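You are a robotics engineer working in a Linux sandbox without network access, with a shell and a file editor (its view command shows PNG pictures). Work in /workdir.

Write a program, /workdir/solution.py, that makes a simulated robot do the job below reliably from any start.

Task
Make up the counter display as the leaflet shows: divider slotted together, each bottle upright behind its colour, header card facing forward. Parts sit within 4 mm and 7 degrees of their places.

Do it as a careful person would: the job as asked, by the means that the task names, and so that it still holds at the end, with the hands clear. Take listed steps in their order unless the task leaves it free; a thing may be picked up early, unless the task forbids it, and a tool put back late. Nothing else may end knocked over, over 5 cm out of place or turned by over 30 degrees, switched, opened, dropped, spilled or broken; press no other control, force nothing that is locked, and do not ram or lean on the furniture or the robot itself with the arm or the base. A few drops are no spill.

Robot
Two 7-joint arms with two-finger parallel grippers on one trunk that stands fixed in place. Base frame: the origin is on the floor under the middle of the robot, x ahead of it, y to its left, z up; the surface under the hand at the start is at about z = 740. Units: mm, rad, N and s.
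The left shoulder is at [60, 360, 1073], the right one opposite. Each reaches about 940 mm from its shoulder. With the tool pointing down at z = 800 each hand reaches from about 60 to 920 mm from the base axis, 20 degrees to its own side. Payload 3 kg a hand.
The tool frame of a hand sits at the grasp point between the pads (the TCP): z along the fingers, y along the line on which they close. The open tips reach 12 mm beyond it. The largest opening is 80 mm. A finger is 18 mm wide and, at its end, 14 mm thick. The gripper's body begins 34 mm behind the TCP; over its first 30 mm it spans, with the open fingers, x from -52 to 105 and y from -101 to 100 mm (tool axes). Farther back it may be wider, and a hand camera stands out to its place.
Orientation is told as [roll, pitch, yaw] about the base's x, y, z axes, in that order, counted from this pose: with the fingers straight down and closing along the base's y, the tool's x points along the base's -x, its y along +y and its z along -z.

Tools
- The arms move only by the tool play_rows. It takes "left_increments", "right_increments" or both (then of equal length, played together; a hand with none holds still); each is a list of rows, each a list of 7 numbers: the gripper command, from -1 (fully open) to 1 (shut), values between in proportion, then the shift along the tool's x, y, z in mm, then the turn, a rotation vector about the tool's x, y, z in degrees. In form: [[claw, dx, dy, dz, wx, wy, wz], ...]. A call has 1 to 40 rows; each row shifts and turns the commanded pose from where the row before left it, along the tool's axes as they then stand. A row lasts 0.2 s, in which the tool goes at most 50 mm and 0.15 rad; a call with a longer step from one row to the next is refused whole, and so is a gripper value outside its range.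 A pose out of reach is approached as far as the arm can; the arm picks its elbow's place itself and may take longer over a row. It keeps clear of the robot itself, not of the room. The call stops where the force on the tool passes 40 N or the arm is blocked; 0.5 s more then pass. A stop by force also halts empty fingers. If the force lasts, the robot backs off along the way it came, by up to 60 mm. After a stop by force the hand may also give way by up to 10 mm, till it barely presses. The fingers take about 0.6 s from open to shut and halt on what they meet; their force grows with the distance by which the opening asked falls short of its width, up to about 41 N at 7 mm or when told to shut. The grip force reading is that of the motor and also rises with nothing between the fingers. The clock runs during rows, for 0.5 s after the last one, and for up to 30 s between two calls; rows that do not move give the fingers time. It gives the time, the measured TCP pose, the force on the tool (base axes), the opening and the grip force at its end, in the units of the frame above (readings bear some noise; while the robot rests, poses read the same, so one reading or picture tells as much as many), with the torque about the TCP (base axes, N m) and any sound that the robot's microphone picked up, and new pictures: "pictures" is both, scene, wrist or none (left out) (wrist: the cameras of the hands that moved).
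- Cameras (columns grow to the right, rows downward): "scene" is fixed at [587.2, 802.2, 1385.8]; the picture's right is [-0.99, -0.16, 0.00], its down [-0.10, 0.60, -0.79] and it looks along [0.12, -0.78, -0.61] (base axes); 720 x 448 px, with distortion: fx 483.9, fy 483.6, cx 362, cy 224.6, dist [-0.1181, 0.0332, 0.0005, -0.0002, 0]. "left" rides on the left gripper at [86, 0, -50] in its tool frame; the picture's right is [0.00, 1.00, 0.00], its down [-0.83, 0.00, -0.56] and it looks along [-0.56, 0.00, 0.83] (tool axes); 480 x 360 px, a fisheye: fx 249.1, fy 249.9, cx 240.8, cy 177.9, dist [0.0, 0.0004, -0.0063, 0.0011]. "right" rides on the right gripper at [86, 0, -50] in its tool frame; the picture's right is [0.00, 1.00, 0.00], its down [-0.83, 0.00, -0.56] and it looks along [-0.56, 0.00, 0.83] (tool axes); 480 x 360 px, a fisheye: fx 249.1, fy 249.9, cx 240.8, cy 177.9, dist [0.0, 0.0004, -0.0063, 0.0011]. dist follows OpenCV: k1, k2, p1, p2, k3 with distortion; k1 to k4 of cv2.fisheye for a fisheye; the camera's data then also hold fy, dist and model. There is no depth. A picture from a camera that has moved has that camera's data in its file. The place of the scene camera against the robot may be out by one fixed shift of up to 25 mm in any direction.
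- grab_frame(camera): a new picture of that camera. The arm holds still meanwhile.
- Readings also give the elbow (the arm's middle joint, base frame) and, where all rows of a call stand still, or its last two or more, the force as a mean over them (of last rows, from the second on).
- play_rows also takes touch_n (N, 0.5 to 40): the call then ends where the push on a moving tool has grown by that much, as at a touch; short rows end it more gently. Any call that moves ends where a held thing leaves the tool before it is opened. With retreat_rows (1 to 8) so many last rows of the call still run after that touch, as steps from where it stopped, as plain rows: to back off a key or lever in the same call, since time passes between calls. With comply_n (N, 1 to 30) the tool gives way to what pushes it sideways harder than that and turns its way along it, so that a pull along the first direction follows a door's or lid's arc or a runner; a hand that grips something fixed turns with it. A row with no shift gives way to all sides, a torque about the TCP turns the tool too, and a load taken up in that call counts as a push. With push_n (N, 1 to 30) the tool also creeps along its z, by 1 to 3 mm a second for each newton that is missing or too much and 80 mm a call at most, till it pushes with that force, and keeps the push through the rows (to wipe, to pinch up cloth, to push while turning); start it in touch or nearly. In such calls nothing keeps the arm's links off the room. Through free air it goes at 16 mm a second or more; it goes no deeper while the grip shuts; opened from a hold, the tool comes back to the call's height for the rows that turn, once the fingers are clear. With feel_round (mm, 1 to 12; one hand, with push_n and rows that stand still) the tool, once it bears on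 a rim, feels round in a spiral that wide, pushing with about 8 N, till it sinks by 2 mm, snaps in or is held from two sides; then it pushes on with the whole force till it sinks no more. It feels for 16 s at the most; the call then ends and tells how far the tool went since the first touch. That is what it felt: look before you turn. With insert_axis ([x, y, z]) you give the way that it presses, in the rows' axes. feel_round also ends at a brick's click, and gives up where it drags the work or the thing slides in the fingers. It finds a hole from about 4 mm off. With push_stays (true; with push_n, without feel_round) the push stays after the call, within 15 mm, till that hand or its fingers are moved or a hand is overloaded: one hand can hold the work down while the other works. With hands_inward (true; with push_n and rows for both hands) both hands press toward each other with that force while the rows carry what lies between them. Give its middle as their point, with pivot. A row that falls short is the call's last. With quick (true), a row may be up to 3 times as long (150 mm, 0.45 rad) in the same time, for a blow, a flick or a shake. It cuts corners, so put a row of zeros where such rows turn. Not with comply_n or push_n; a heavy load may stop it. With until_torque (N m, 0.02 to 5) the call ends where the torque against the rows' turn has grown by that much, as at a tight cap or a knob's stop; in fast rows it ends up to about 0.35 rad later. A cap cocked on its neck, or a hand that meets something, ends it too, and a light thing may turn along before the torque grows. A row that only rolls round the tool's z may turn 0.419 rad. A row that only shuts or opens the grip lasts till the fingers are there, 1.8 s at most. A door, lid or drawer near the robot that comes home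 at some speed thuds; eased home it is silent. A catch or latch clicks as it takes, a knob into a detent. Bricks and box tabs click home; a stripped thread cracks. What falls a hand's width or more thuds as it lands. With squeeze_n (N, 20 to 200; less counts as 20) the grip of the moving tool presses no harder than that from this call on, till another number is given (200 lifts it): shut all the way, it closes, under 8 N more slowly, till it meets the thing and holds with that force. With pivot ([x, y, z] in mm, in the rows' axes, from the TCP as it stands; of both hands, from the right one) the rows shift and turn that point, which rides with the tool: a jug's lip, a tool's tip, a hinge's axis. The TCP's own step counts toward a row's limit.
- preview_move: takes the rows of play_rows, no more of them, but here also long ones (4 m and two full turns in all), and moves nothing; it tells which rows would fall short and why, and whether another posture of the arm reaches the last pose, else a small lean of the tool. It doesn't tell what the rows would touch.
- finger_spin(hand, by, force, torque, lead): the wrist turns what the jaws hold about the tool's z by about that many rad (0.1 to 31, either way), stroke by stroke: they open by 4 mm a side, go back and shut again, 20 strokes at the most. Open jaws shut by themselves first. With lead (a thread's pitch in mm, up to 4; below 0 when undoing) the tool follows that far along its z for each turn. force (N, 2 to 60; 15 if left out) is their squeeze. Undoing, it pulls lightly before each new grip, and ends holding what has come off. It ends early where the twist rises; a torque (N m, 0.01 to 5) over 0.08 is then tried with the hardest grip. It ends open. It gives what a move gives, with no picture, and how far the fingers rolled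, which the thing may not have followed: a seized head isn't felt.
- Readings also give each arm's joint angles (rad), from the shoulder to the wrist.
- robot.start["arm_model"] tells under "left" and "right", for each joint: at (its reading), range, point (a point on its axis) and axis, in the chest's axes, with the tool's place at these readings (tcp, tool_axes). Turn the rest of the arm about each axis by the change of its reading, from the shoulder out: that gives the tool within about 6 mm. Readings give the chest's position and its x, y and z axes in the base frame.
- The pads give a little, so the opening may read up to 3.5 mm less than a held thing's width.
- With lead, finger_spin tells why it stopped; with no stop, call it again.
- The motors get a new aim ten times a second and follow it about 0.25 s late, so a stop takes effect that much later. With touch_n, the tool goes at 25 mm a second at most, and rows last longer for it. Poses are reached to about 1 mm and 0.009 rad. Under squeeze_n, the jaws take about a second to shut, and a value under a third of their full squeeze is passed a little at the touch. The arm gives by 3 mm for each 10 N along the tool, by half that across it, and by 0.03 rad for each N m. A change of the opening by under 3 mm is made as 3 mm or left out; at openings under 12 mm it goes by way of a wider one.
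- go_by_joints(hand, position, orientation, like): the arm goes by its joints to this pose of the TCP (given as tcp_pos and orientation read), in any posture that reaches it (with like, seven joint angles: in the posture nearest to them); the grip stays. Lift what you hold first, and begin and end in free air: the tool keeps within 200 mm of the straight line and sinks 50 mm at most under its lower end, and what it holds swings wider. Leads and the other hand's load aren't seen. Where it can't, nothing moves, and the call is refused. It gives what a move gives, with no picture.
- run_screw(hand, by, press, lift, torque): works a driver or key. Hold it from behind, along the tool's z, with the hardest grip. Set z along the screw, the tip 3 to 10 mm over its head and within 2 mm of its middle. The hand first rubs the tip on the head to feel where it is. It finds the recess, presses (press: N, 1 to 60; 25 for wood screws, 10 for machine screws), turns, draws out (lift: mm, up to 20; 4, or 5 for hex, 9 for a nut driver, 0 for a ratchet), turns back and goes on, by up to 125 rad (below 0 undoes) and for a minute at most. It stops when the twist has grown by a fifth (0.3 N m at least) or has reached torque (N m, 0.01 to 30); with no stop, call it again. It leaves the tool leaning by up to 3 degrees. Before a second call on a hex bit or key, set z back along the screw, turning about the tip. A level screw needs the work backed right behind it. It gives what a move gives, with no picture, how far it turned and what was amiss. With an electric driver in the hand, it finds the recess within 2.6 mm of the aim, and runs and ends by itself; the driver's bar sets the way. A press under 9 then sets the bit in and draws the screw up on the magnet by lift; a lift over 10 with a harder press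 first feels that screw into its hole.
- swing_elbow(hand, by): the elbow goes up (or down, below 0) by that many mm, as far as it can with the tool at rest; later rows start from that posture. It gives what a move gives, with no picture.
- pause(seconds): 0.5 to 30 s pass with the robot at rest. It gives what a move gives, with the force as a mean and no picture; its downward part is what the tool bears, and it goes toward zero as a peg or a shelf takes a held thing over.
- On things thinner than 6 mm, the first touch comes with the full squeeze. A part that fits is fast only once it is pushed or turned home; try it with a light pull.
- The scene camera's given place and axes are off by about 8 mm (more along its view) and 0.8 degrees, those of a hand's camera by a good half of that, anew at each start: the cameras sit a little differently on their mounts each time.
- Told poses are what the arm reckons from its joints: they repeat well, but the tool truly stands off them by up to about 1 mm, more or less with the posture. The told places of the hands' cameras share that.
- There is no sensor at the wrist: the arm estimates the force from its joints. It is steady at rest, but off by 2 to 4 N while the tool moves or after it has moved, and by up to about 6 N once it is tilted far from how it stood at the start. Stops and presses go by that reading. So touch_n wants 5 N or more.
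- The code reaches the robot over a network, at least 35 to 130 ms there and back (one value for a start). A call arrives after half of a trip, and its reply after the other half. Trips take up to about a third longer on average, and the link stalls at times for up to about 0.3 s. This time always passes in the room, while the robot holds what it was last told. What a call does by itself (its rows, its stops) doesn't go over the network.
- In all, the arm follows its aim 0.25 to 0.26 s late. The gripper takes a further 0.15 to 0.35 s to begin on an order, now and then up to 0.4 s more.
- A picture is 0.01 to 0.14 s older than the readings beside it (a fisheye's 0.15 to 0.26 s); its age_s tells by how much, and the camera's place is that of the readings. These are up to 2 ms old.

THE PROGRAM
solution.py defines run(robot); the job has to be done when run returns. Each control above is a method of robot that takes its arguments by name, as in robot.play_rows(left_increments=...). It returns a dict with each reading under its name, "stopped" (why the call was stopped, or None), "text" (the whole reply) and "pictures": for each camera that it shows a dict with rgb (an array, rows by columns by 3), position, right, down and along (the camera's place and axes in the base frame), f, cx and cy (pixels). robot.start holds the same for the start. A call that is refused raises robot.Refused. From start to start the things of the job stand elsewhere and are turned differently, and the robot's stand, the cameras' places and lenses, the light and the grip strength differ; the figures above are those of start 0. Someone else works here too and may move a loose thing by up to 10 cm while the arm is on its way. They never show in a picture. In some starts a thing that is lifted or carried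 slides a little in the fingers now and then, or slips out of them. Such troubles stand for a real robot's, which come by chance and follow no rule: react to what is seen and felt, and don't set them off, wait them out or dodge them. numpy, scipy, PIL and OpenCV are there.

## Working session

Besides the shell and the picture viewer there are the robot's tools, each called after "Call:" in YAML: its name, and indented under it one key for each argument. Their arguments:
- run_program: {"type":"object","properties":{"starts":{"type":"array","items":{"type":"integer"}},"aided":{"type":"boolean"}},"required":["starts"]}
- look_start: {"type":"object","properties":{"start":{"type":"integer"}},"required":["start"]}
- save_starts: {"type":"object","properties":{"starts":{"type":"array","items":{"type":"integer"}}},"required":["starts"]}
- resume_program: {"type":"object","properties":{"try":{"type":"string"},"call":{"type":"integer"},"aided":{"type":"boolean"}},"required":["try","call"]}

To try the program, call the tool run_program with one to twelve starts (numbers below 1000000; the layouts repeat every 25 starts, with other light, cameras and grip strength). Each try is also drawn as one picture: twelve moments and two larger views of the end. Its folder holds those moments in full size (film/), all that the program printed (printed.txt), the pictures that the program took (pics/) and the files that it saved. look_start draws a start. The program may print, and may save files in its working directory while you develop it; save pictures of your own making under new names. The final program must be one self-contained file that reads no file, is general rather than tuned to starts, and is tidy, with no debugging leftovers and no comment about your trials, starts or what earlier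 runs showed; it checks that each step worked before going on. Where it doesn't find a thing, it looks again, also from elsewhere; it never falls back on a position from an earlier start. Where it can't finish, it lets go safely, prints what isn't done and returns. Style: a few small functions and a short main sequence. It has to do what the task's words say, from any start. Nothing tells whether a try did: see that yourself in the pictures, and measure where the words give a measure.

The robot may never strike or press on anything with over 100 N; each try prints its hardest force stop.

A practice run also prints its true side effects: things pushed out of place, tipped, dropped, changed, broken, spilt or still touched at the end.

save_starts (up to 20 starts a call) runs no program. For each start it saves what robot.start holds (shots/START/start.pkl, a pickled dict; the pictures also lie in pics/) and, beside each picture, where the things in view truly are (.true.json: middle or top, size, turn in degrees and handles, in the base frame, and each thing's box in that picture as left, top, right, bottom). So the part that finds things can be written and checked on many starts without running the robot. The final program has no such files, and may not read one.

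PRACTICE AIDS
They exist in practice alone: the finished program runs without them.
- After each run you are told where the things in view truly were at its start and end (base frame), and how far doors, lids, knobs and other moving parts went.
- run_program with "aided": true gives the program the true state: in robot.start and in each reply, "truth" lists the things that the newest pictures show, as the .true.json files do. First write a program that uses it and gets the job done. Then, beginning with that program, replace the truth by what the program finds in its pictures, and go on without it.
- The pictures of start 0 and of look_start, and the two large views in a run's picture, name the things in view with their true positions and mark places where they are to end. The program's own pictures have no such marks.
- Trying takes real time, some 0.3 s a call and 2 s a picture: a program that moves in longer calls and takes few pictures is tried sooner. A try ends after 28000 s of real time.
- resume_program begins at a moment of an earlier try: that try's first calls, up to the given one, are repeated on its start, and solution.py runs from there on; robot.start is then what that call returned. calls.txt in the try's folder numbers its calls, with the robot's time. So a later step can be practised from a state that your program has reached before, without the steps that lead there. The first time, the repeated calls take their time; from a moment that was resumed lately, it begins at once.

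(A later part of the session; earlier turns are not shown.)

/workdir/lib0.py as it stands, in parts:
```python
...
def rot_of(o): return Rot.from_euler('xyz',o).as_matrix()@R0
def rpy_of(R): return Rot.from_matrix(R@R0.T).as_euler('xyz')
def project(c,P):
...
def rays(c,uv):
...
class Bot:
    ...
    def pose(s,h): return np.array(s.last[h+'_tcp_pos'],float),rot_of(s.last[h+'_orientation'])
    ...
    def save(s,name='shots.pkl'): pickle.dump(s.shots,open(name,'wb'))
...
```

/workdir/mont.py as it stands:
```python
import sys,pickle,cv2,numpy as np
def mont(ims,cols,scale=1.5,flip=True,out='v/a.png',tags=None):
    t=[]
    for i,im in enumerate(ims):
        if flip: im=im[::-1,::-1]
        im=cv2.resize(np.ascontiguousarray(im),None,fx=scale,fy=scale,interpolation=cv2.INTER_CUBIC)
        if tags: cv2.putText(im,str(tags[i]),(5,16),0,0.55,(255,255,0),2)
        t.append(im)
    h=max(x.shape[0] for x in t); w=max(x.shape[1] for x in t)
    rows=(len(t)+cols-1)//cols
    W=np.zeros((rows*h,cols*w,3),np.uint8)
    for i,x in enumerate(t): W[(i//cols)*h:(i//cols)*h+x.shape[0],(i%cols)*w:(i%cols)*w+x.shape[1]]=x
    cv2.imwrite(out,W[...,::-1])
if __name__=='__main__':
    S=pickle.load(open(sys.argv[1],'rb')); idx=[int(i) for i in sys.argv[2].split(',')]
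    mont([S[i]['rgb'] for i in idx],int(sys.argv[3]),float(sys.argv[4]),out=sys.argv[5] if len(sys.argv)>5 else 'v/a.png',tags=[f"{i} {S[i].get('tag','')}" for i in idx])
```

```bash
cd /workdir && python3 -c "
from lib0 import *
np.set_printoptions(suppress=True,linewidth=200)
L=pickle.load(open('runs/006_start4/log.pkl','rb'))
prev=None
for t,p,R,q,Q,j,F in L:
    e=Rot.from_matrix(Q@R.T).as_rotvec()*1000
    s=f'{t:5s} {np.round(p,1)} {q} {np.round(rpy_of(Q),3)} e{np.round(q-p,1)} {np.round(e)} {j}'
    if prev is None or np.abs(q-prev[0]).max()>0.15 or np.abs(Q-prev[1]).max()>0.0015: print(s)
    prev=(q,Q)
"
```

```text
init  [600. 100. 950.] [600.3  99.7 950.7] [ 0.004 -0.002  0.604] e[ 0.3 -0.3  0.7] [4. 1. 4.] [0.356, 0.295, 0.098, 2.004, -0.042, 0.846, 1.08]
x     [600.2 100.  950. ] [599.7 100.1 950.2] [0.002 0.    0.6  ] e[-0.5  0.1  0.2] [2. 1. 0.] [0.354, 0.293, 0.099, 2.009, -0.04, 0.843, 1.075]
x     [600.8 100.  950. ] [601. 100. 950.] [0.002 0.    0.6  ] e[0.2 0.  0. ] [2. 1. 0.] [0.354, 0.298, 0.099, 2.002, -0.04, 0.845, 1.075]
x     [601.6 100.  950. ] [602.  100.7 950.1] [0.002 0.    0.598] e[0.4 0.7 0.1] [ 2.  1. -2.] [0.353, 0.298, 0.098, 2.0, -0.04, 0.846, 1.073]
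x     [601.8 100.  950. ] [602.  100.7 950. ] [0.002 0.    0.601] e[0.2 0.7 0. ] [2. 1. 1.] [0.353, 0.298, 0.098, 2.0, -0.04, 0.845, 1.073]
x     [602.6 100.  950. ] [602.8 100.7 950. ] [0.003 0.    0.601] e[0.2 0.7 0. ] [2. 2. 1.] [0.353, 0.302, 0.098, 1.997, -0.04, 0.848, 1.073]
x     [602.8 100.  950. ] [602.7 100.5 950.2] [0.002 0.    0.601] e[-0.1  0.5  0.2] [2. 1. 1.] [0.353, 0.3, 0.098, 1.997, -0.04, 0.846, 1.073]
x     [603.2 100.  950. ] [603.6 101.1 950.2] [0.002 0.    0.601] e[0.4 1.1 0.2] [2. 1. 1.] [0.353, 0.302, 0.098, 1.995, -0.04, 0.848, 1.072]
y     [604.  100.2 950. ] [604.2 101.4 950.1] [0.002 0.    0.599] e[0.2 1.2 0.1] [ 2.  1. -1.] [0.351, 0.304, 0.098, 1.993, -0.04, 0.848, 1.07]
y     [604.  101.2 950. ] [603.7 102.3 950.3] [0.002 0.    0.599] e[-0.3  1.1  0.3] [ 2.  1. -1.] [0.351, 0.3, 0.098, 1.997, -0.04, 0.846, 1.07]
y     [604.  102.2 950. ] [604.  103.8 950.5] [0.002 0.    0.6  ] e[0.  1.6 0.5] [2. 1. 0.] [0.349, 0.3, 0.096, 1.998, -0.04, 0.846, 1.066]
y     [604.  102.4 950. ] [604.  103.6 950.5] [0.002 0.    0.599] e[0.  1.2 0.5] [ 2.  1. -1.] [0.349, 0.3, 0.096, 1.998, -0.04, 0.846, 1.066]
y     [604.  103.2 950. ] [603.4 104.4 950.1] [0.002 0.    0.599] e[-0.6  1.2  0.1] [ 2.  1. -1.] [0.349, 0.298, 0.096, 2.002, -0.04, 0.846, 1.066]
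y     [604.  103.4 950. ] [603.6 104.4 950.2] [0.002 0.    0.6  ] e[-0.4  1.   0.2] [2. 1. 0.] [0.347, 0.297, 0.096, 2.002, -0.04, 0.846, 1.066]
y     [604. 104. 950.] [604.3 105.1 950.2] [0.002 0.    0.601] e[0.3 1.1 0.2] [2. 1. 1.] [0.347, 0.298, 0.096, 2.0, -0.04, 0.846, 1.065]
y-    [604.  103.8 950. ] [604.2 105.  950.2] [0.002 0.    0.599] e[0.2 1.2 0.2] [ 2.  1. -1.] [0.347, 0.298, 0.096, 2.0, -0.04, 0.846, 1.065]
y-    [604.  103.2 950. ] [603.4 104.4 950.3] [0.002 0.    0.599] e[-0.6  1.2  0.3] [ 2.  1. -1.] [0.349, 0.297, 0.096, 2.002, -0.04, 0.846, 1.066]
y-    [604.  102.8 950. ] [604.1 103.4 950.3] [0.002 0.    0.599] e[0.1 0.6 0.3] [ 2.  1. -1.] [0.349, 0.3, 0.096, 1.998, -0.04, 0.846, 1.066]
z     [604.  102.  949.6] [603.8 103.4 949.4] [0.001 0.    0.599] e[-0.2  1.4 -0.2] [ 1.  1. -1.] [0.349, 0.302, 0.096, 1.998, -0.04, 0.845, 1.068]
z     [604.  102.  948.6] [604.2 103.5 948.1] [0.001 0.    0.599] e[ 0.2  1.5 -0.5] [ 1.  1. -1.] [0.349, 0.304, 0.096, 2.0, -0.04, 0.843, 1.068]
z     [604.  102.  947.6] [603.9 103.5 947.1] [0.001 0.    0.599] e[-0.1  1.5 -0.5] [ 1.  1. -1.] [0.349, 0.305, 0.096, 2.0, -0.04, 0.841, 1.068]
z     [604.  102.  947.4] [603.9 103.5 947.3] [0.001 0.    0.599] e[-0.1  1.5 -0.1] [ 1.  1. -1.] [0.349, 0.304, 0.096, 2.0, -0.04, 0.841, 1.068]
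yaw   [604. 102. 947.] [603.9 103.5 947.3] [0.002 0.    0.609] e[-0.1  1.5  0.3] [2. 1. 3.] [0.351, 0.304, 0.094, 2.0, -0.04, 0.841, 1.077]
yaw   [604. 102. 947.] [603.9 103.5 947.3] [0.002 0.    0.616] e[-0.1  1.5  0.3] [2. 1. 2.] [0.351, 0.304, 0.094, 2.0, -0.04, 0.841, 1.084]
yaw   [604. 102. 947.] [603.9 103.4 947.3] [0.002 0.    0.625] e[-0.1  1.4  0.3] [2. 1. 1.] [0.353, 0.304, 0.093, 2.0, -0.038, 0.841, 1.093]
rx    [604. 102. 947.] [604.  103.3 947.4] [ 0.011 -0.009  0.626] e[0.  1.3 0.4] [ 4. -1. -4.] [0.358, 0.305, 0.089, 1.997, -0.054, 0.846, 1.105]
rx    [604. 102. 947.] [603.9 103.4 947.3] [ 0.021 -0.009  0.625] e[-0.1  1.4  0.3] [ 2.  5. -5.] [0.361, 0.309, 0.089, 1.99, -0.059, 0.859, 1.11]
rx    [604. 102. 947.] [604.  103.2 947.3] [ 0.019 -0.009  0.625] e[0.  1.2 0.3] [-1.  4. -5.] [0.361, 0.309, 0.089, 1.99, -0.059, 0.857, 1.11]
rx    [604. 102. 947.] [603.9 103.2 947.4] [ 0.019 -0.018  0.625] e[-0.1  1.2  0.4] [-0. -3. -5.] [0.365, 0.307, 0.086, 1.993, -0.068, 0.852, 1.117]
rx-   [604. 102. 947.] [603.8 102.9 947.2] [ 0.019 -0.009  0.625] e[-0.2  0.9  0.2] [ 3.  4. -5.] [0.361, 0.309, 0.089, 1.99, -0.059, 0.857, 1.11]
rx-   [604. 102. 947.] [603.7 103.1 947.2] [ 0.01  -0.008  0.625] e[-0.3  1.1  0.2] [-1. -1. -5.] [0.36, 0.305, 0.089, 1.997, -0.054, 0.845, 1.107]
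rx-   [604. 102. 947.] [603.7 103.2 947.1] [0.002 0.    0.625] e[-0.3  1.2  0.1] [-2.  1. -5.] [0.353, 0.304, 0.093, 2.0, -0.038, 0.84, 1.093]
down  [604. 102. 940.] [603.6 103.3 939.7] [0.002 0.    0.625] e[-0.4  1.3 -0.3] [ 2.  1. -5.] [0.354, 0.316, 0.093, 2.005, -0.04, 0.824, 1.094]
down  [604. 102. 933.] [603.6 103.  933.1] [0.002 0.    0.625] e[-0.4  1.   0.1] [ 2.  1. -5.] [0.354, 0.326, 0.091, 2.009, -0.042, 0.81, 1.096]
down  [604. 102. 926.] [603.7 102.9 925.5] [0.002 0.    0.625] e[-0.3  0.9 -0.5] [ 2.  1. -5.] [0.354, 0.34, 0.091, 2.011, -0.044, 0.794, 1.098]
down  [604. 102. 919.] [603.9 102.7 919.4] [0.002 0.    0.625] e[-0.1  0.7  0.4] [ 2.  1. -5.] [0.356, 0.351, 0.091, 2.014, -0.045, 0.78, 1.098]
down  [604. 102. 912.] [604.2 102.6 911.5] [0.002 0.    0.625] e[ 0.2  0.6 -0.5] [ 2.  1. -5.] [0.356, 0.365, 0.089, 2.016, -0.047, 0.766, 1.1]
down  [604. 102. 905.] [603.9 103.2 905. ] [0.002 0.    0.625] e[-0.1  1.2  0. ] [ 2.  1. -5.] [0.356, 0.374, 0.087, 2.021, -0.049, 0.75, 1.1]
down  [604. 102. 898.] [603.9 102.9 898.3] [0.002 0.    0.625] e[-0.1  0.9  0.3] [ 2.  1. -5.] [0.358, 0.387, 0.087, 2.021, -0.051, 0.738, 1.101]
down  [604. 102. 891.] [604.  102.8 891.3] [0.002 0.    0.625] e[0.  0.8 0.3] [ 2.  1. -5.] [0.36, 0.4, 0.086, 2.023, -0.052, 0.723, 1.103]
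down  [604. 102. 884.] [603.8 102.9 883.6] [0.002 0.    0.625] e[-0.2  0.9 -0.4] [ 2.  1. -5.] [0.36, 0.414, 0.084, 2.023, -0.054, 0.709, 1.103]
down  [604. 102. 877.] [604.2 102.9 877.3] [0.002 0.    0.625] e[0.2 0.9 0.3] [ 2.  1. -5.] [0.361, 0.426, 0.084, 2.025, -0.056, 0.695, 1.105]
away  [634. 102. 930.] [633.9 103.5 930.6] [0.002 0.    0.626] e[-0.1  1.5  0.6] [ 2.  1. -4.] [0.346, 0.403, 0.082, 1.897, -0.044, 0.846, 1.075]
back  [604. 102. 900.] [603.3 103.1 899.3] [ 0.002 -0.002  0.626] e[-0.7  1.1 -0.7] [ 3. -0. -4.] [0.36, 0.382, 0.086, 2.025, -0.049, 0.738, 1.101]
away  [620.2 127.2 930. ] [620.  128.4 929.6] [0.002 0.    0.639] e[-0.2  1.2 -0.4] [ 2.  1. -5.] [0.323, 0.344, 0.072, 1.991, -0.035, 0.808, 1.054]
back  [604. 102. 900.] [604.1 103.6 900.4] [0.003 0.    0.632] e[0.1 1.6 0.4] [2. 2. 2.] [0.361, 0.384, 0.082, 2.019, -0.049, 0.744, 1.105]
away  [591.5 129.3 930. ] [590.9 130.1 930.4] [ 0.    -0.002  0.604] e[-0.6  0.8  0.4] [ 1. -2.  2.] [0.328, 0.271, 0.084, 2.101, -0.033, 0.77, 1.035]
back  [604. 102. 900.] [603.8 103.2 900. ] [0.002 0.    0.629] e[-0.2  1.2  0. ] [ 2.  1. -1.] [0.361, 0.382, 0.084, 2.021, -0.049, 0.742, 1.103]
away  [574.3 106.2 930. ] [574.1 107.8 929.9] [-0.001 -0.002  0.667] e[-0.2  1.6 -0.1] [ 0. -2. -4.] [0.37, 0.257, 0.087, 2.126, -0.035, 0.759, 1.148]
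back  [604. 102. 900.] [603.9 103.1 899.8] [0.002 0.002 0.632] e[-0.1  1.1 -0.2] [0. 3. 2.] [0.361, 0.384, 0.082, 2.019, -0.045, 0.742, 1.103]
away  [584.4  79.3 930. ] [583.8  80.8 930.4] [-0.002 -0.002  0.576] e[-0.6  1.5  0.4] [-1. -3. -0.] [0.386, 0.311, 0.108, 2.044, -0.049, 0.789, 1.098]
back  [604. 102. 900.] [603.5 103.2 900.2] [ 0.002 -0.     0.632] e[-0.5  1.2  0.2] [2. 1. 2.] [0.361, 0.382, 0.082, 2.023, -0.045, 0.74, 1.105]
away  [612.5  73.2 930. ] [612.6  74.8 930.5] [ 0.002 -0.002  0.696] e[0.1 1.6 0.5] [ 3. -0.  1.] [0.4, 0.384, 0.082, 1.927, -0.044, 0.833, 1.203]
back  [604. 102. 900.] [603.4 103.2 900.5] [0.    0.    0.629] e[-0.6  1.2  0.5] [ 0.  0. -1.] [0.363, 0.38, 0.082, 2.025, -0.045, 0.738, 1.1]
touch [604. 102. 895.] [603.9 103.  895.9] [0.001 0.    0.629] e[-0.1  1.   0.9] [ 1.  1. -1.] [0.365, 0.391, 0.08, 2.023, -0.047, 0.731, 1.103]
touch [604. 102. 890.] [604.1 103.2 889.5] [ 0.002 -0.     0.63 ] e[ 0.1  1.2 -0.5] [ 2.  1. -0.] [0.365, 0.403, 0.079, 2.023, -0.049, 0.719, 1.103]
touch [604. 102. 885.] [603.9 103.4 885.2] [ 0.002 -0.     0.63 ] e[-0.1  1.4  0.2] [ 2.  1. -0.] [0.365, 0.41, 0.079, 2.023, -0.049, 0.712, 1.103]
touch [604. 102. 880.] [604.  103.3 879.9] [ 0.002 -0.     0.63 ] e[ 0.   1.3 -0.1] [ 2.  1. -0.] [0.367, 0.421, 0.077, 2.025, -0.051, 0.7, 1.105]
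touch [604. 102. 875.] [604.3 103.2 875.4] [0.002 0.    0.628] e[0.3 1.2 0.4] [ 2.  1. -2.] [0.367, 0.429, 0.077, 2.025, -0.052, 0.691, 1.105]
```

```bash
cd /workdir && cat > ba0.py <<'E'
from lib0 import *
from scipy.optimize import least_squares
np.set_printoptions(suppress=True,linewidth=200,precision=3)
def corrected(c,x):
    A=np.array([c['right'],c['down'],c['along']],float).T
    U,_,V=np.linalg.svd(A);A=U@V
    B=A@Rot.from_rotvec(x[3:6]).as_matrix()
    d=dict(c); d['position']=np.asarray(c['position'])+A@x[:3]; d['right'],d['down'],d['along']=B.T
    return d
if __name__=='__main__':
    S=[s for s in pickle.load(open('runs/004_start4/shots.pkl','rb')) if s['cam']=='left']
    sift=cv2.SIFT_create(contrastThreshold=0.02,enable_precise_upscale=True)
    F=[]
    for s in S:
        g=cv2.cvtColor(s['rgb'],cv2.COLOR_RGB2GRAY); m=np.full(g.shape,255,np.uint8); m[315:]=0; m[245:,70:165]=0; m[245:,320:430]=0
        k,d=sift.detectAndCompute(g,m); F.append((np.array([p.pt for p in k]),d))
    M=[]
    def epi(a,b,ua,ub):
        ra=rays(a,ua); rb=rays(b,ub); t=b['position']-a['position']
        n1=np.cross(t,ra); n2=np.cross(t,rb)
        return (n1*rb).sum(1)/np.sqrt((n1**2).sum(1)+(n2**2).sum(1))*249
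    for i in range(len(S)):
        for j in range(i):
            mm=[a for a,b in cv2.BFMatcher().knnMatch(F[i][1],F[j][1],k=2) if a.distance<0.7*b.distance]
            if len(mm)<8: continue
            ua=F[i][0][[m.queryIdx for m in mm]]; ub=F[j][0][[m.trainIdx for m in mm]]
            ok=np.abs(epi(S[i],S[j],ua,ub))<6
            if ok.sum()>6: M.append((i,j,ua[ok],ub[ok]))
    def res(x):
        C=[corrected(s,x) for s in S]
        return np.concatenate([epi(C[i],C[j],ua,ub) for i,j,ua,ub in M])
    r=least_squares(res,np.zeros(6),loss='soft_l1',f_scale=0.3,x_scale=[1,1,1,.003,.003,.003])
    print(r.x[:3],np.degrees(r.x[3:]),len(r.fun),np.median(np.abs(res(np.zeros(6)))),np.median(np.abs(r.fun)))
    print(np.sqrt(np.diag(np.linalg.inv(r.jac.T@r.jac)))*0.3)
    np.save('cal4.npy',r.x)
    for s in S[:3]:
        R=rot_of(s['read']['left_orientation']); print(R.T@(s['position']-s['read']['left_tcp_pos']),R.T@s['along'],R.T@s['right'],s['position'],s['along'],s['age_s'])
E
python3 ba0.py
```

```text
[-0.813 -1.728 -2.512] [-0.171  0.048  0.174] 6669 0.47944092953362955 0.3822888113292243
[0.106 0.071 0.056 0.    0.    0.   ]Traceback (most recent call last):
  File "/workdir/ba0.py", line 37, in <module>
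    R=rot_of(s['read']['left_orientation']); print(R.T@(s['position']-s['read']['left_tcp_pos']),R.T@s['along'],R.T@s['right'],s['position'],s['along'],s['age_s'])
             ~~~~~~~~~^^^^^^^^^^^^^^^^^^^^
KeyError: 'left_orientation'
```

```bash
cd /workdir && cat > rect.py <<'E'
from ba0 import *
from mont import mont
def rectify(c,o,u,v,ur,vr,s=6,grid=10):
    a=np.arange(ur[0],ur[1],1/s); b=np.arange(vr[1],vr[0],-1/s)
    P=np.asarray(o,float)+a[None,:,None]*np.asarray(u,float)+b[:,None,None]*np.asarray(v,float)
    uv=project(c,P).astype(np.float32)
    im=cv2.remap(c['rgb'],uv[...,0],uv[...,1],cv2.INTER_CUBIC)
    if grid:
        for g in np.arange(np.ceil(ur[0]/grid)*grid,ur[1],grid):
            x=int(round((g-ur[0])*s)); im[:12,x]=(255,0,0); im[-12:,x]=(255,0,0); im[::12,x]=(255,0,0); cv2.putText(im,f'{g:.0f}',(x+1,22),0,0.35,(255,255,255),1)
        for g in np.arange(np.ceil(vr[0]/grid)*grid,vr[1],grid):
            y=min(int(round((vr[1]-g)*s)),len(b)-1); im[y,:12]=(255,0,0); im[y,::12]=(255,0,0); cv2.putText(im,f'{g:.0f}',(14,y+3),0,0.35,(255,255,255),1)
    return im
if __name__=='__main__':
    S=pickle.load(open('runs/004_start4/shots.pkl','rb')); x=np.load('cal4.npy')
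    C=[corrected(s,x) if s['cam']=='left' else s for s in S]
    a=np.radians(46); u=np.array([np.cos(a),np.sin(a),0]); v=np.array([-np.sin(a),np.cos(a),0]); z=np.array([0,0,1.]); o=np.array([605,-41,740.])
    ims=[rectify(C[8],o+52*z,u,v,(-105,105),(-60,60),4),rectify(C[12],o+52*z,u,v,(-105,105),(-60,60),4),
      rectify(C[11],o+50.5*v,u,z,(-105,105),(-10,80),4),rectify(C[11],o-47.5*v,u,z,(-105,105),(-10,80),4),
      rectify(C[9],o-92.5*u,v,z,(-105,105),(-10,80),4),rectify(C[9],o+89.5*u,v,z,(-105,105),(-10,80),4)]
    mont(ims,2,1,False,'v/a.png')
    a=np.radians(-69); u=np.array([np.cos(a),np.sin(a),0]); v=np.array([-np.sin(a),np.cos(a),0]); o=np.array([492,289,740.])
    ims=[rectify(C[13],o+53.5*v,u,z,(-105,105),(-10,80),6),rectify(C[14],o-111.5*v,u,z,(-105,105),(-10,80),6),rectify(C[14],o+53.5*v,u,z,(-105,105),(-10,80),6)]
    mont(ims,1,1,False,'v/b.png')
E
python3 rect.py
```

```text
(no output)
```

View /workdir/v/a.png

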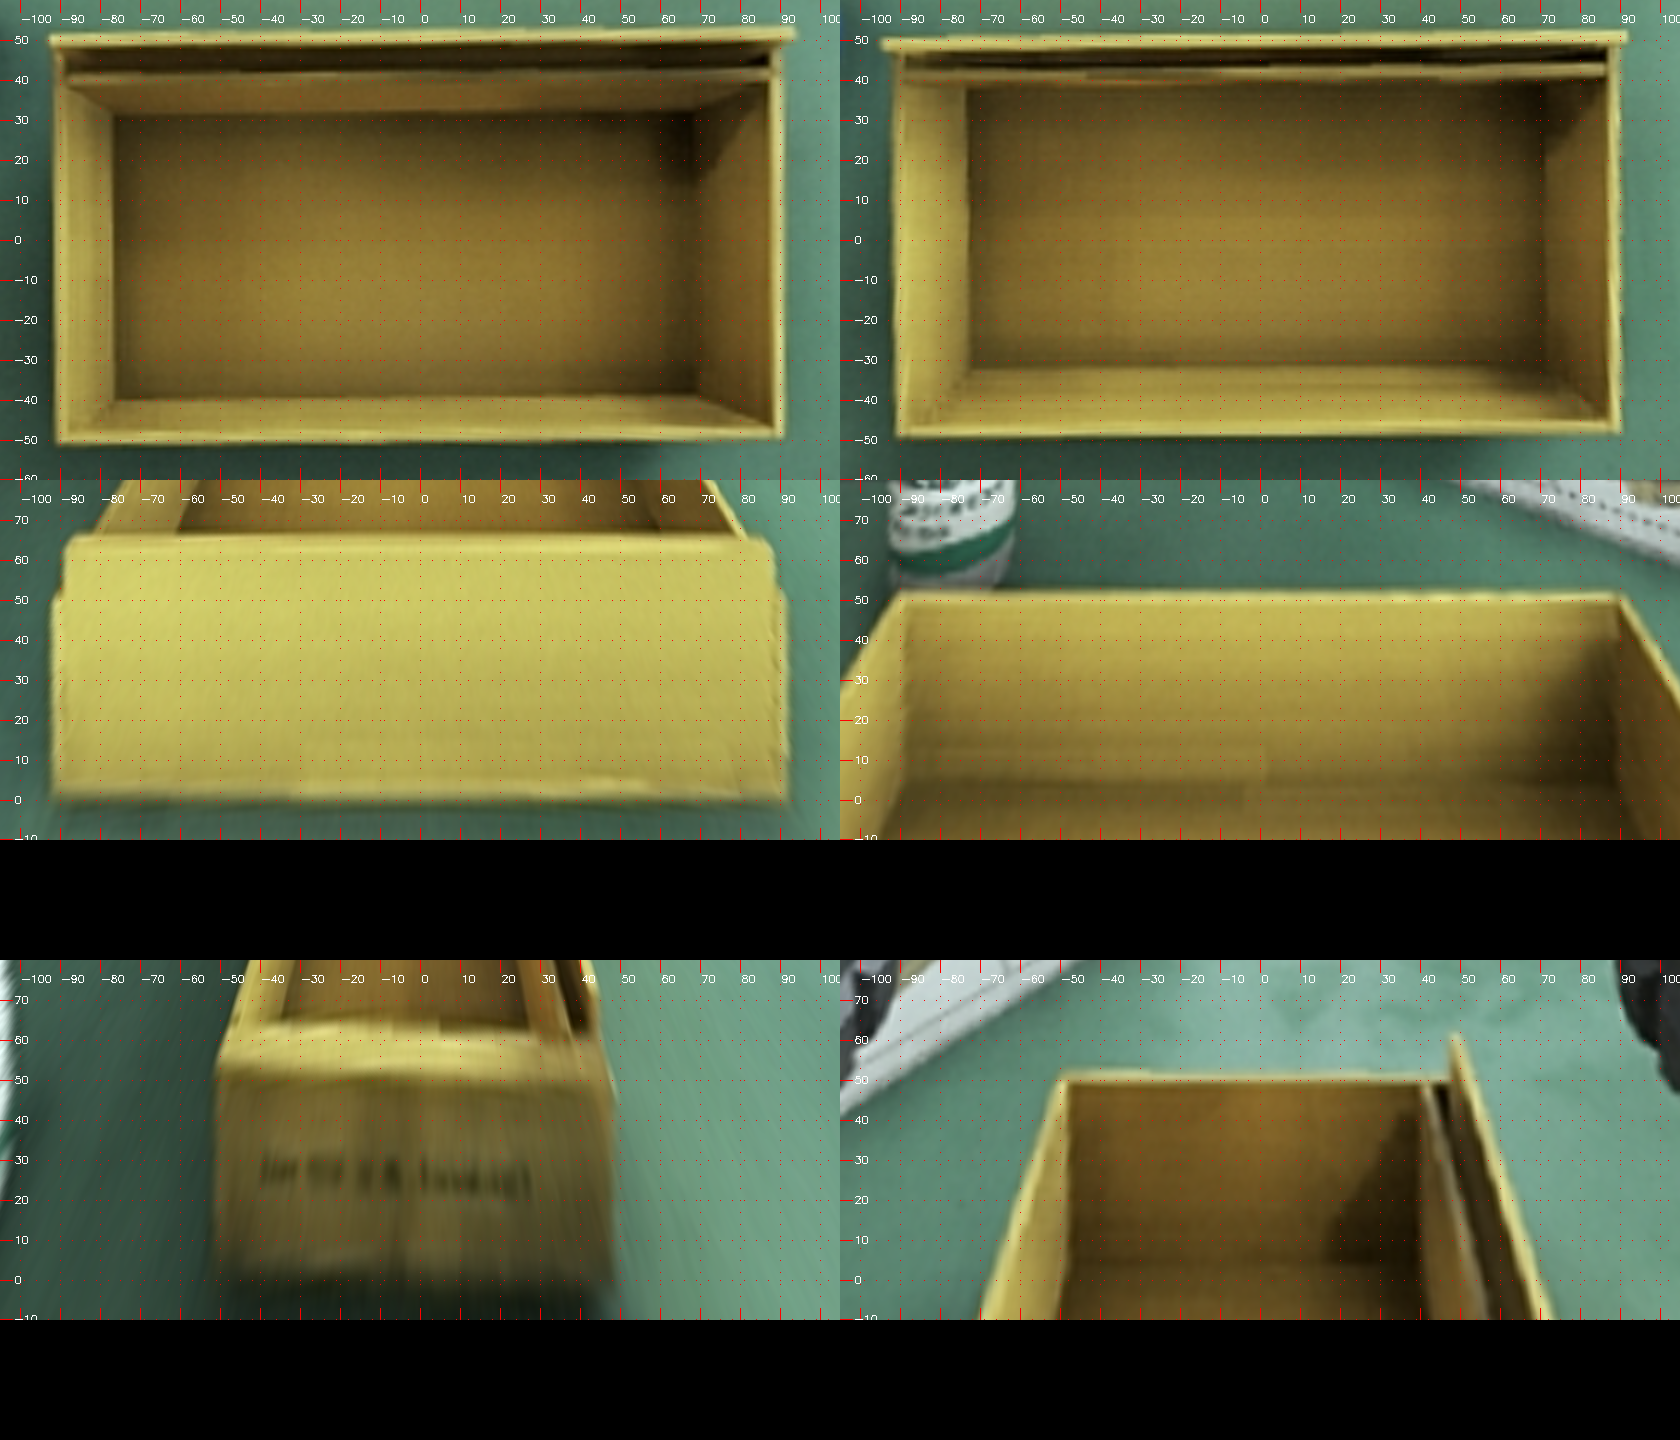

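View /workdir/v/b.png

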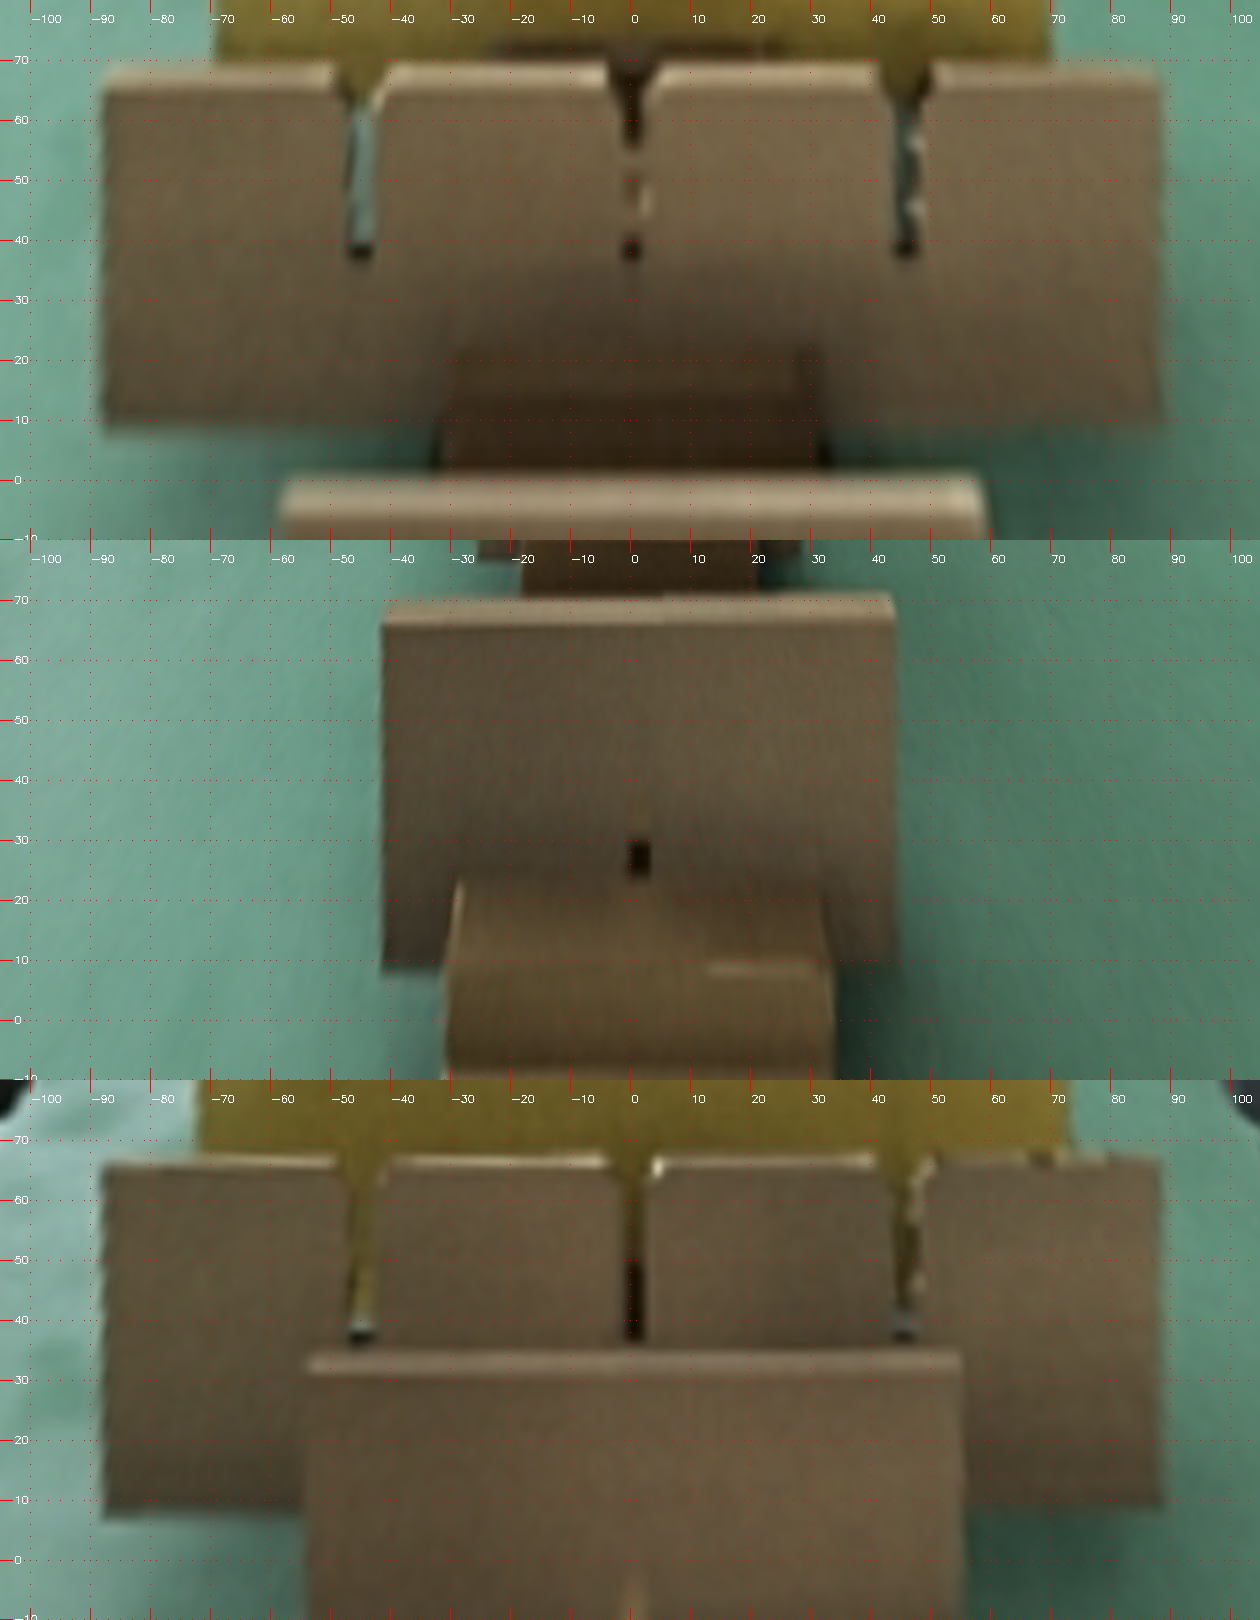

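```bash
cd /workdir && cat > lib1.py <<'E'
class Bot(Bot):
    def __init__(s,robot):
        super().__init__(robot); s.cmd={h:s.pose(h) for h in ('left','right')}; s.T={}
        s.note(robot.start)
    def note(s,r):
        if r.get('truth'): s.truth=r['truth']
    def move(s,h,p,R,step=40,ang=0.13,claw=None,tag='',**kw):
        p=np.asarray(p,float)
        rows=s.rows(h,p,R,step,ang,claw,start=s.cmd[h])
        s.cmd[h]=(p,R)
        for i in range(0,len(rows),40):
            s.last=s.r.play_rows(**{h+'_increments':rows[i:i+40]},**kw)
            if s.last['stopped']: print('STOP',s.last['stopped']); s.cmd[h]=s.pose(h); break
        q,Q=s.pose(h)
        extra=[l for l in s.last['text'].split('\n') if not l.startswith(('left_','right_','chest','clock','left joints','right joints','truth','pictures'))]
        print(tag,h[0],np.round(p,1),'e',np.round(q-p,1),np.round(np.degrees(Rot.from_matrix(Q@R.T).as_rotvec()),1),'F',s.last[h+'_ft_force'],'gap',s.last[h+'_finger_gap'],s.last[h+'_grasp_force'],'t',s.last['clock'],extra or '')
        return s.last
    def grip(s,h,gap,**kw):
        return s.move(h,*s.cmd[h],claw=1-gap/40,tag='grip',**kw)
    def by(s,h,d,**kw): return s.move(h,s.cmd[h][0]+np.asarray(d,float),s.cmd[h][1],**kw)
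    def shot(s,cam,tag='',show=None):
        c=super().shot(cam,tag); c['read']={k:v for k,v in s.last.items() if k not in('pictures','truth')}
        r=s.r_last if 0 else None
        return c
    def tell(s,cam,*names,tag=''):
        r=s.r.grab_frame(camera=cam); c=dict(r['pictures'][cam]); c['tag']=tag;c['cam']=cam;c['read']={k:v for k,v in s.last.items() if k not in('pictures','truth')}; s.shots.append(c)
        for t in r.get('truth') or []:
            if any(n in t['name'] for n in names): print('   ',t['name'],t['centre'],t['yaw'],t['tilt'],t['foot_top_z'])
def frame(yaw):
    a=np.radians(yaw); return np.array([np.cos(a),np.sin(a),0]),np.array([-np.sin(a),np.cos(a),0])
Z=np.array([0,0,1.])
def down(yaw,tilt=0): return rot_of([0,np.radians(-tilt),np.radians(yaw)])
E
cat > ex4.py <<'E'
def run(robot):
    b=Bot(robot)
    try: go(b)
    finally: b.save()
def go(b):
    L='left'
    # drag the box by its front wall
    o=np.array([605,-41,740.]); u,v=frame(46)
    g=o-49*v+45*Z
    b.move(L,g+80*Z,down(46),claw=0.5)
    b.move(L,g,down(46),step=20,touch_n=8)
    b.grip(L,0)
    b.tell(L,'box')
    o2=np.array([600,60,740.]); u,v=frame(5); g=o2-49*v+45.5*Z
    b.move(L,g,down(5),step=10,ang=0.08)
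    b.grip(L,20); b.by(L,100*Z)
    b.tell(L,'box')
    # short strip 1: stand it on the table
    u,v=frame(-69); s1=np.array([389,249,740.])
    b.move(L,s1+250*Z,down(-69))
    b.move(L,s1+100*Z,down(-69)); b.tell(L,'strip')
    b.move(L,s1+62*Z,down(-69),step=20,touch_n=8); b.grip(L,0); b.tell(L,'strip')
    b.by(L,40*Z,step=10); b.tell(L,'strip')
    b.move(L,[430,120,842],down(-69))
    b.move(L,[430,120,790],down(-69),step=5,touch_n=5)
    b.tell(L,'short')
    b.grip(L,14); b.by(L,60*Z,step=10); b.last=b.r.pause(seconds=3); b.tell(L,'short')
    # long strip: end grip from its left end
    ls=np.array([543,309,740.]); R=down(-69,60)
    g=ls-u*(88.5-9)+50*Z
    b.move(L,[430,330,960],down(-69))
    b.move(L,g-60*u+80*Z,R,claw=0.5)
    b.move(L,g-40*u+20*Z,R); b.tell(L,'long','header')
    b.move(L,g,R,step=10,touch_n=8); b.grip(L,0); b.tell(L,'long','header')
    b.by(L,20*Z,step=5); b.tell(L,'long','header')
    b.by(L,-160*u,step=20); b.tell(L,'long','header')
    b.by(L,-35*Z,step=5,touch_n=5); b.tell(L,'long','header')
    b.grip(L,14); b.by(L,-40*u+20*Z,step=10);  b.last=b.r.pause(seconds=3); b.tell(L,'long','header','stand')
    b.by(L,150*Z)
    # drag the stand by short strip 2
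    s2=np.array([441,269,740.])
    b.move(L,s2+250*Z,down(-69),claw=0.5)
    b.move(L,s2+100*Z,down(-69))
    b.move(L,s2+60*Z,down(-69),step=20,touch_n=8); b.grip(L,0)
    b.by(L,-20*v,step=5); b.tell(L,'stand','short','header')
    b.by(L,-40*v,step=5); b.tell(L,'stand','short','header')
    b.grip(L,20); b.by(L,150*Z); b.tell(L,'stand','strip','header')
E
cat lib0.py lib1.py ex4.py > solution.py
```

```text
(no output)
```

Call:
run_program:
  starts: [4]
  aided: true

```text
start 4: the program ran to its end; ended at 66 s after 52 calls; force stops 0; side effects: none; picture: runs/007_start4/film.png
truly, at the start (base frame, mm): counter box middle [605.0, -41.0, 771.0], turned 46.0 degrees; long divider strip middle [543.0, 309.0, 777.0], turned -69.0 degrees; short divider strip middle [389.0, 249.0, 777.0], turned -69.0 degrees; short divider strip middle [441.0, 269.0, 777.0], turned -69.0 degrees; short divider strip middle [492.0, 289.0, 777.0], turned -69.0 degrees; header card middle [593.0, 329.0, 833.0], turned -69.0 degrees; blue display bottle middle [461.0, -109.0, 797.0], turned -119.0 degrees; white display bottle middle [429.0, -226.0, 797.0], turned -87.0 degrees; pink display bottle middle [421.0, -295.0, 797.0], turned -119.0 degrees; orange display bottle middle [500.0, -200.0, 797.0], turned -114.0 degrees; blue display bottle middle [501.0, -402.0, 797.0], turned -100.0 degrees; white display bottle middle [620.0, -204.0, 797.0], turned -118.0 degrees; orange display bottle middle [679.0, -297.0, 797.0], turned -112.0 degrees; pink display bottle middle [666.0, -390.0, 797.0], turned 55.0 degrees; purple display bottle middle [525.0, -282.0, 797.0], turned -67.0 degrees; strip stand middle [492.0, 289.0, 752.0], turned -69.0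 degrees
truly, at the end (base frame, mm): counter box middle [600.0, 60.0, 771.0], turned 5.0 degrees; long divider strip middle [455.0, 446.0, 741.0], turned -69.0 degrees; short divider strip middle [430.0, 121.0, 769.0], turned -69.0 degrees; short divider strip middle [383.0, 248.0, 777.0], turned -69.0 degrees; short divider strip middle [435.0, 267.0, 777.0], turned -69.0 degrees; header card middle [535.0, 305.0, 833.0], turned -69.0 degrees; blue display bottle middle [461.0, -109.0, 797.0], turned -119.0 degrees; white display bottle middle [429.0, -226.0, 797.0], turned -87.0 degrees; pink display bottle middle [421.0, -295.0, 797.0], turned -119.0 degrees; orange display bottle middle [500.0, -200.0, 797.0], turned -114.0 degrees; blue display bottle middle [501.0, -402.0, 797.0], turned -100.0 degrees; white display bottle middle [620.0, -204.0, 797.0], turned -118.0 degrees; orange display bottle middle [679.0, -297.0, 797.0], turned -112.0 degrees; pink display bottle middle [666.0, -390.0, 797.0], turned 55.0 degrees; strip stand middle [435.0, 267.0, 752.0], turned -69.0 degrees; purple display bottle middle [525.0, -282.0, 797.0], turned -67.0 degrees
ies on the row's line, as far along as the tool got"]
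    long divider strip [486.0, 458.0, 769.0] -69.0 0 [740.0, 798.0]
    header card [592.0, 328.0, 833.0] -69.0 1 [748.0, 918.0]
grip l [450.9 549.5 791. ] e [-0.1  0.1  0. ] [0. 0. 0.] F [-2.4, -0.9, 1.1] gap 14.1 0.0 t 46.8 
 l [436.6 586.8 811. ] e [0.6 0.4 0. ] [0. 0. 0.] F [-3.2, -0.7, 0.7] gap 14.1 0.0 t 48.3 
    long divider strip [487.0, 459.0, 769.0] -69.0 1 [740.0, 798.0]
    header card [592.0, 328.0, 833.0] -69.0 1 [748.0, 918.0]
    strip stand [491.0, 289.0, 752.0] -69.0 0 [740.0, 764.0]
 l [436.6 586.8 961. ] e [0.8 0.6 0.1] [0.1 0.1 0.1] F [-2.7, -0.5, 0.9] gap 14.1 0.1 t 53.3 
 l [441. 269. 990.] e [-0.7  0.7 -0.1] [ 0.2  0.3 -0.2] F [-0.8, 0.4, -0.2] gap 20.2 0.1 t 55.6 
 l [441. 269. 840.] e [-1.7  0.5 -0.3] [-0.1  0.3 -0.3] F [-0.2, 0.0, 2.1] gap 20.2 0.0 t 57.0 
 l [441. 269. 800.] e [-1.5  0.5  0.4] [-0.2  0.3 -0.3] F [0.0, 0.1, 1.7] gap 20.2 0.0 t 59.2 
grip l [441. 269. 800.] e [-1.4  0.5  0.4] [-0.2  0.3 -0.3] F [0.1, 0.0, 1.9] gap 2.9 29.9 t 60.3 
 l [422.3 261.8 800. ] e [-0.9  0.1  0.5] [-0.2  0.3 -0.3] F [0.1, -0.7, 0.0] gap 2.9 30.2 t 61.7 
    short divider strip [430.0, 121.0, 769.0] -69.0 1 [740.0, 798.0]
    short divider strip [421.0, 262.0, 777.0] -69.0 0 [748.0, 806.0]
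    short divider strip [473.0, 281.0, 777.0] -69.0 0 [748.0, 806.0]
    header card [573.0, 319.0, 833.0] -69.0 2 [748.0, 918.0]
    strip stand [473.0, 281.0, 752.0] -69.0 0 [740.0, 764.0]
 l [385.  247.5 800. ] e [-1.7  0.7  0.8] [-0.2  0.3 -0.3] F [-0.3, 0.4, 1.2] gap 2.9 30.0 t 63.9 
    short divider strip [430.0, 121.0, 769.0] -69.0 1 [740.0, 798.0]
    short divider strip [383.0, 248.0, 777.0] -69.0 0 [748.0, 806.0]
    short divider strip [435.0, 267.0, 777.0] -69.0 0 [748.0, 806.0]
    header card [535.0, 305.0, 833.0] -69.0 2 [748.0, 918.0]
    strip stand [435.0, 267.0, 752.0] -69.0 0 [740.0, 764.0]
grip l [385.  247.5 800. ] e [-1.7  0.7  0.7] [-0.2  0.3 -0.3] F [-0.8, 0.2, 1.2] gap 19.8 0.0 t 65.1 
 l [385.  247.5 950. ] e [-1.1  0.7  0.4] [-0.2  0.2 -0.3] F [0.4, -0.7, -0.6] gap 19.8 0.1 t 66.4 
    long divider strip [455.0, 446.0, 741.0] -69.0 90 [740.0, 743.0]
    short divider strip [430.0, 121.0, 769.0] -69.0 1 [740.0, 798.0]
    short divider strip [383.0, 248.0, 777.0] -69.0 0 [748.0, 806.0]
    short divider strip [435.0, 267.0, 777.0] -69.0 0 [748.0, 806.0]
    header card [535.0, 305.0, 833.0] -69.0 2 [748.0, 918.0]
    strip stand [435.0, 267.0, 752.0] -69.0 0 [740.0, 764.0]
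```

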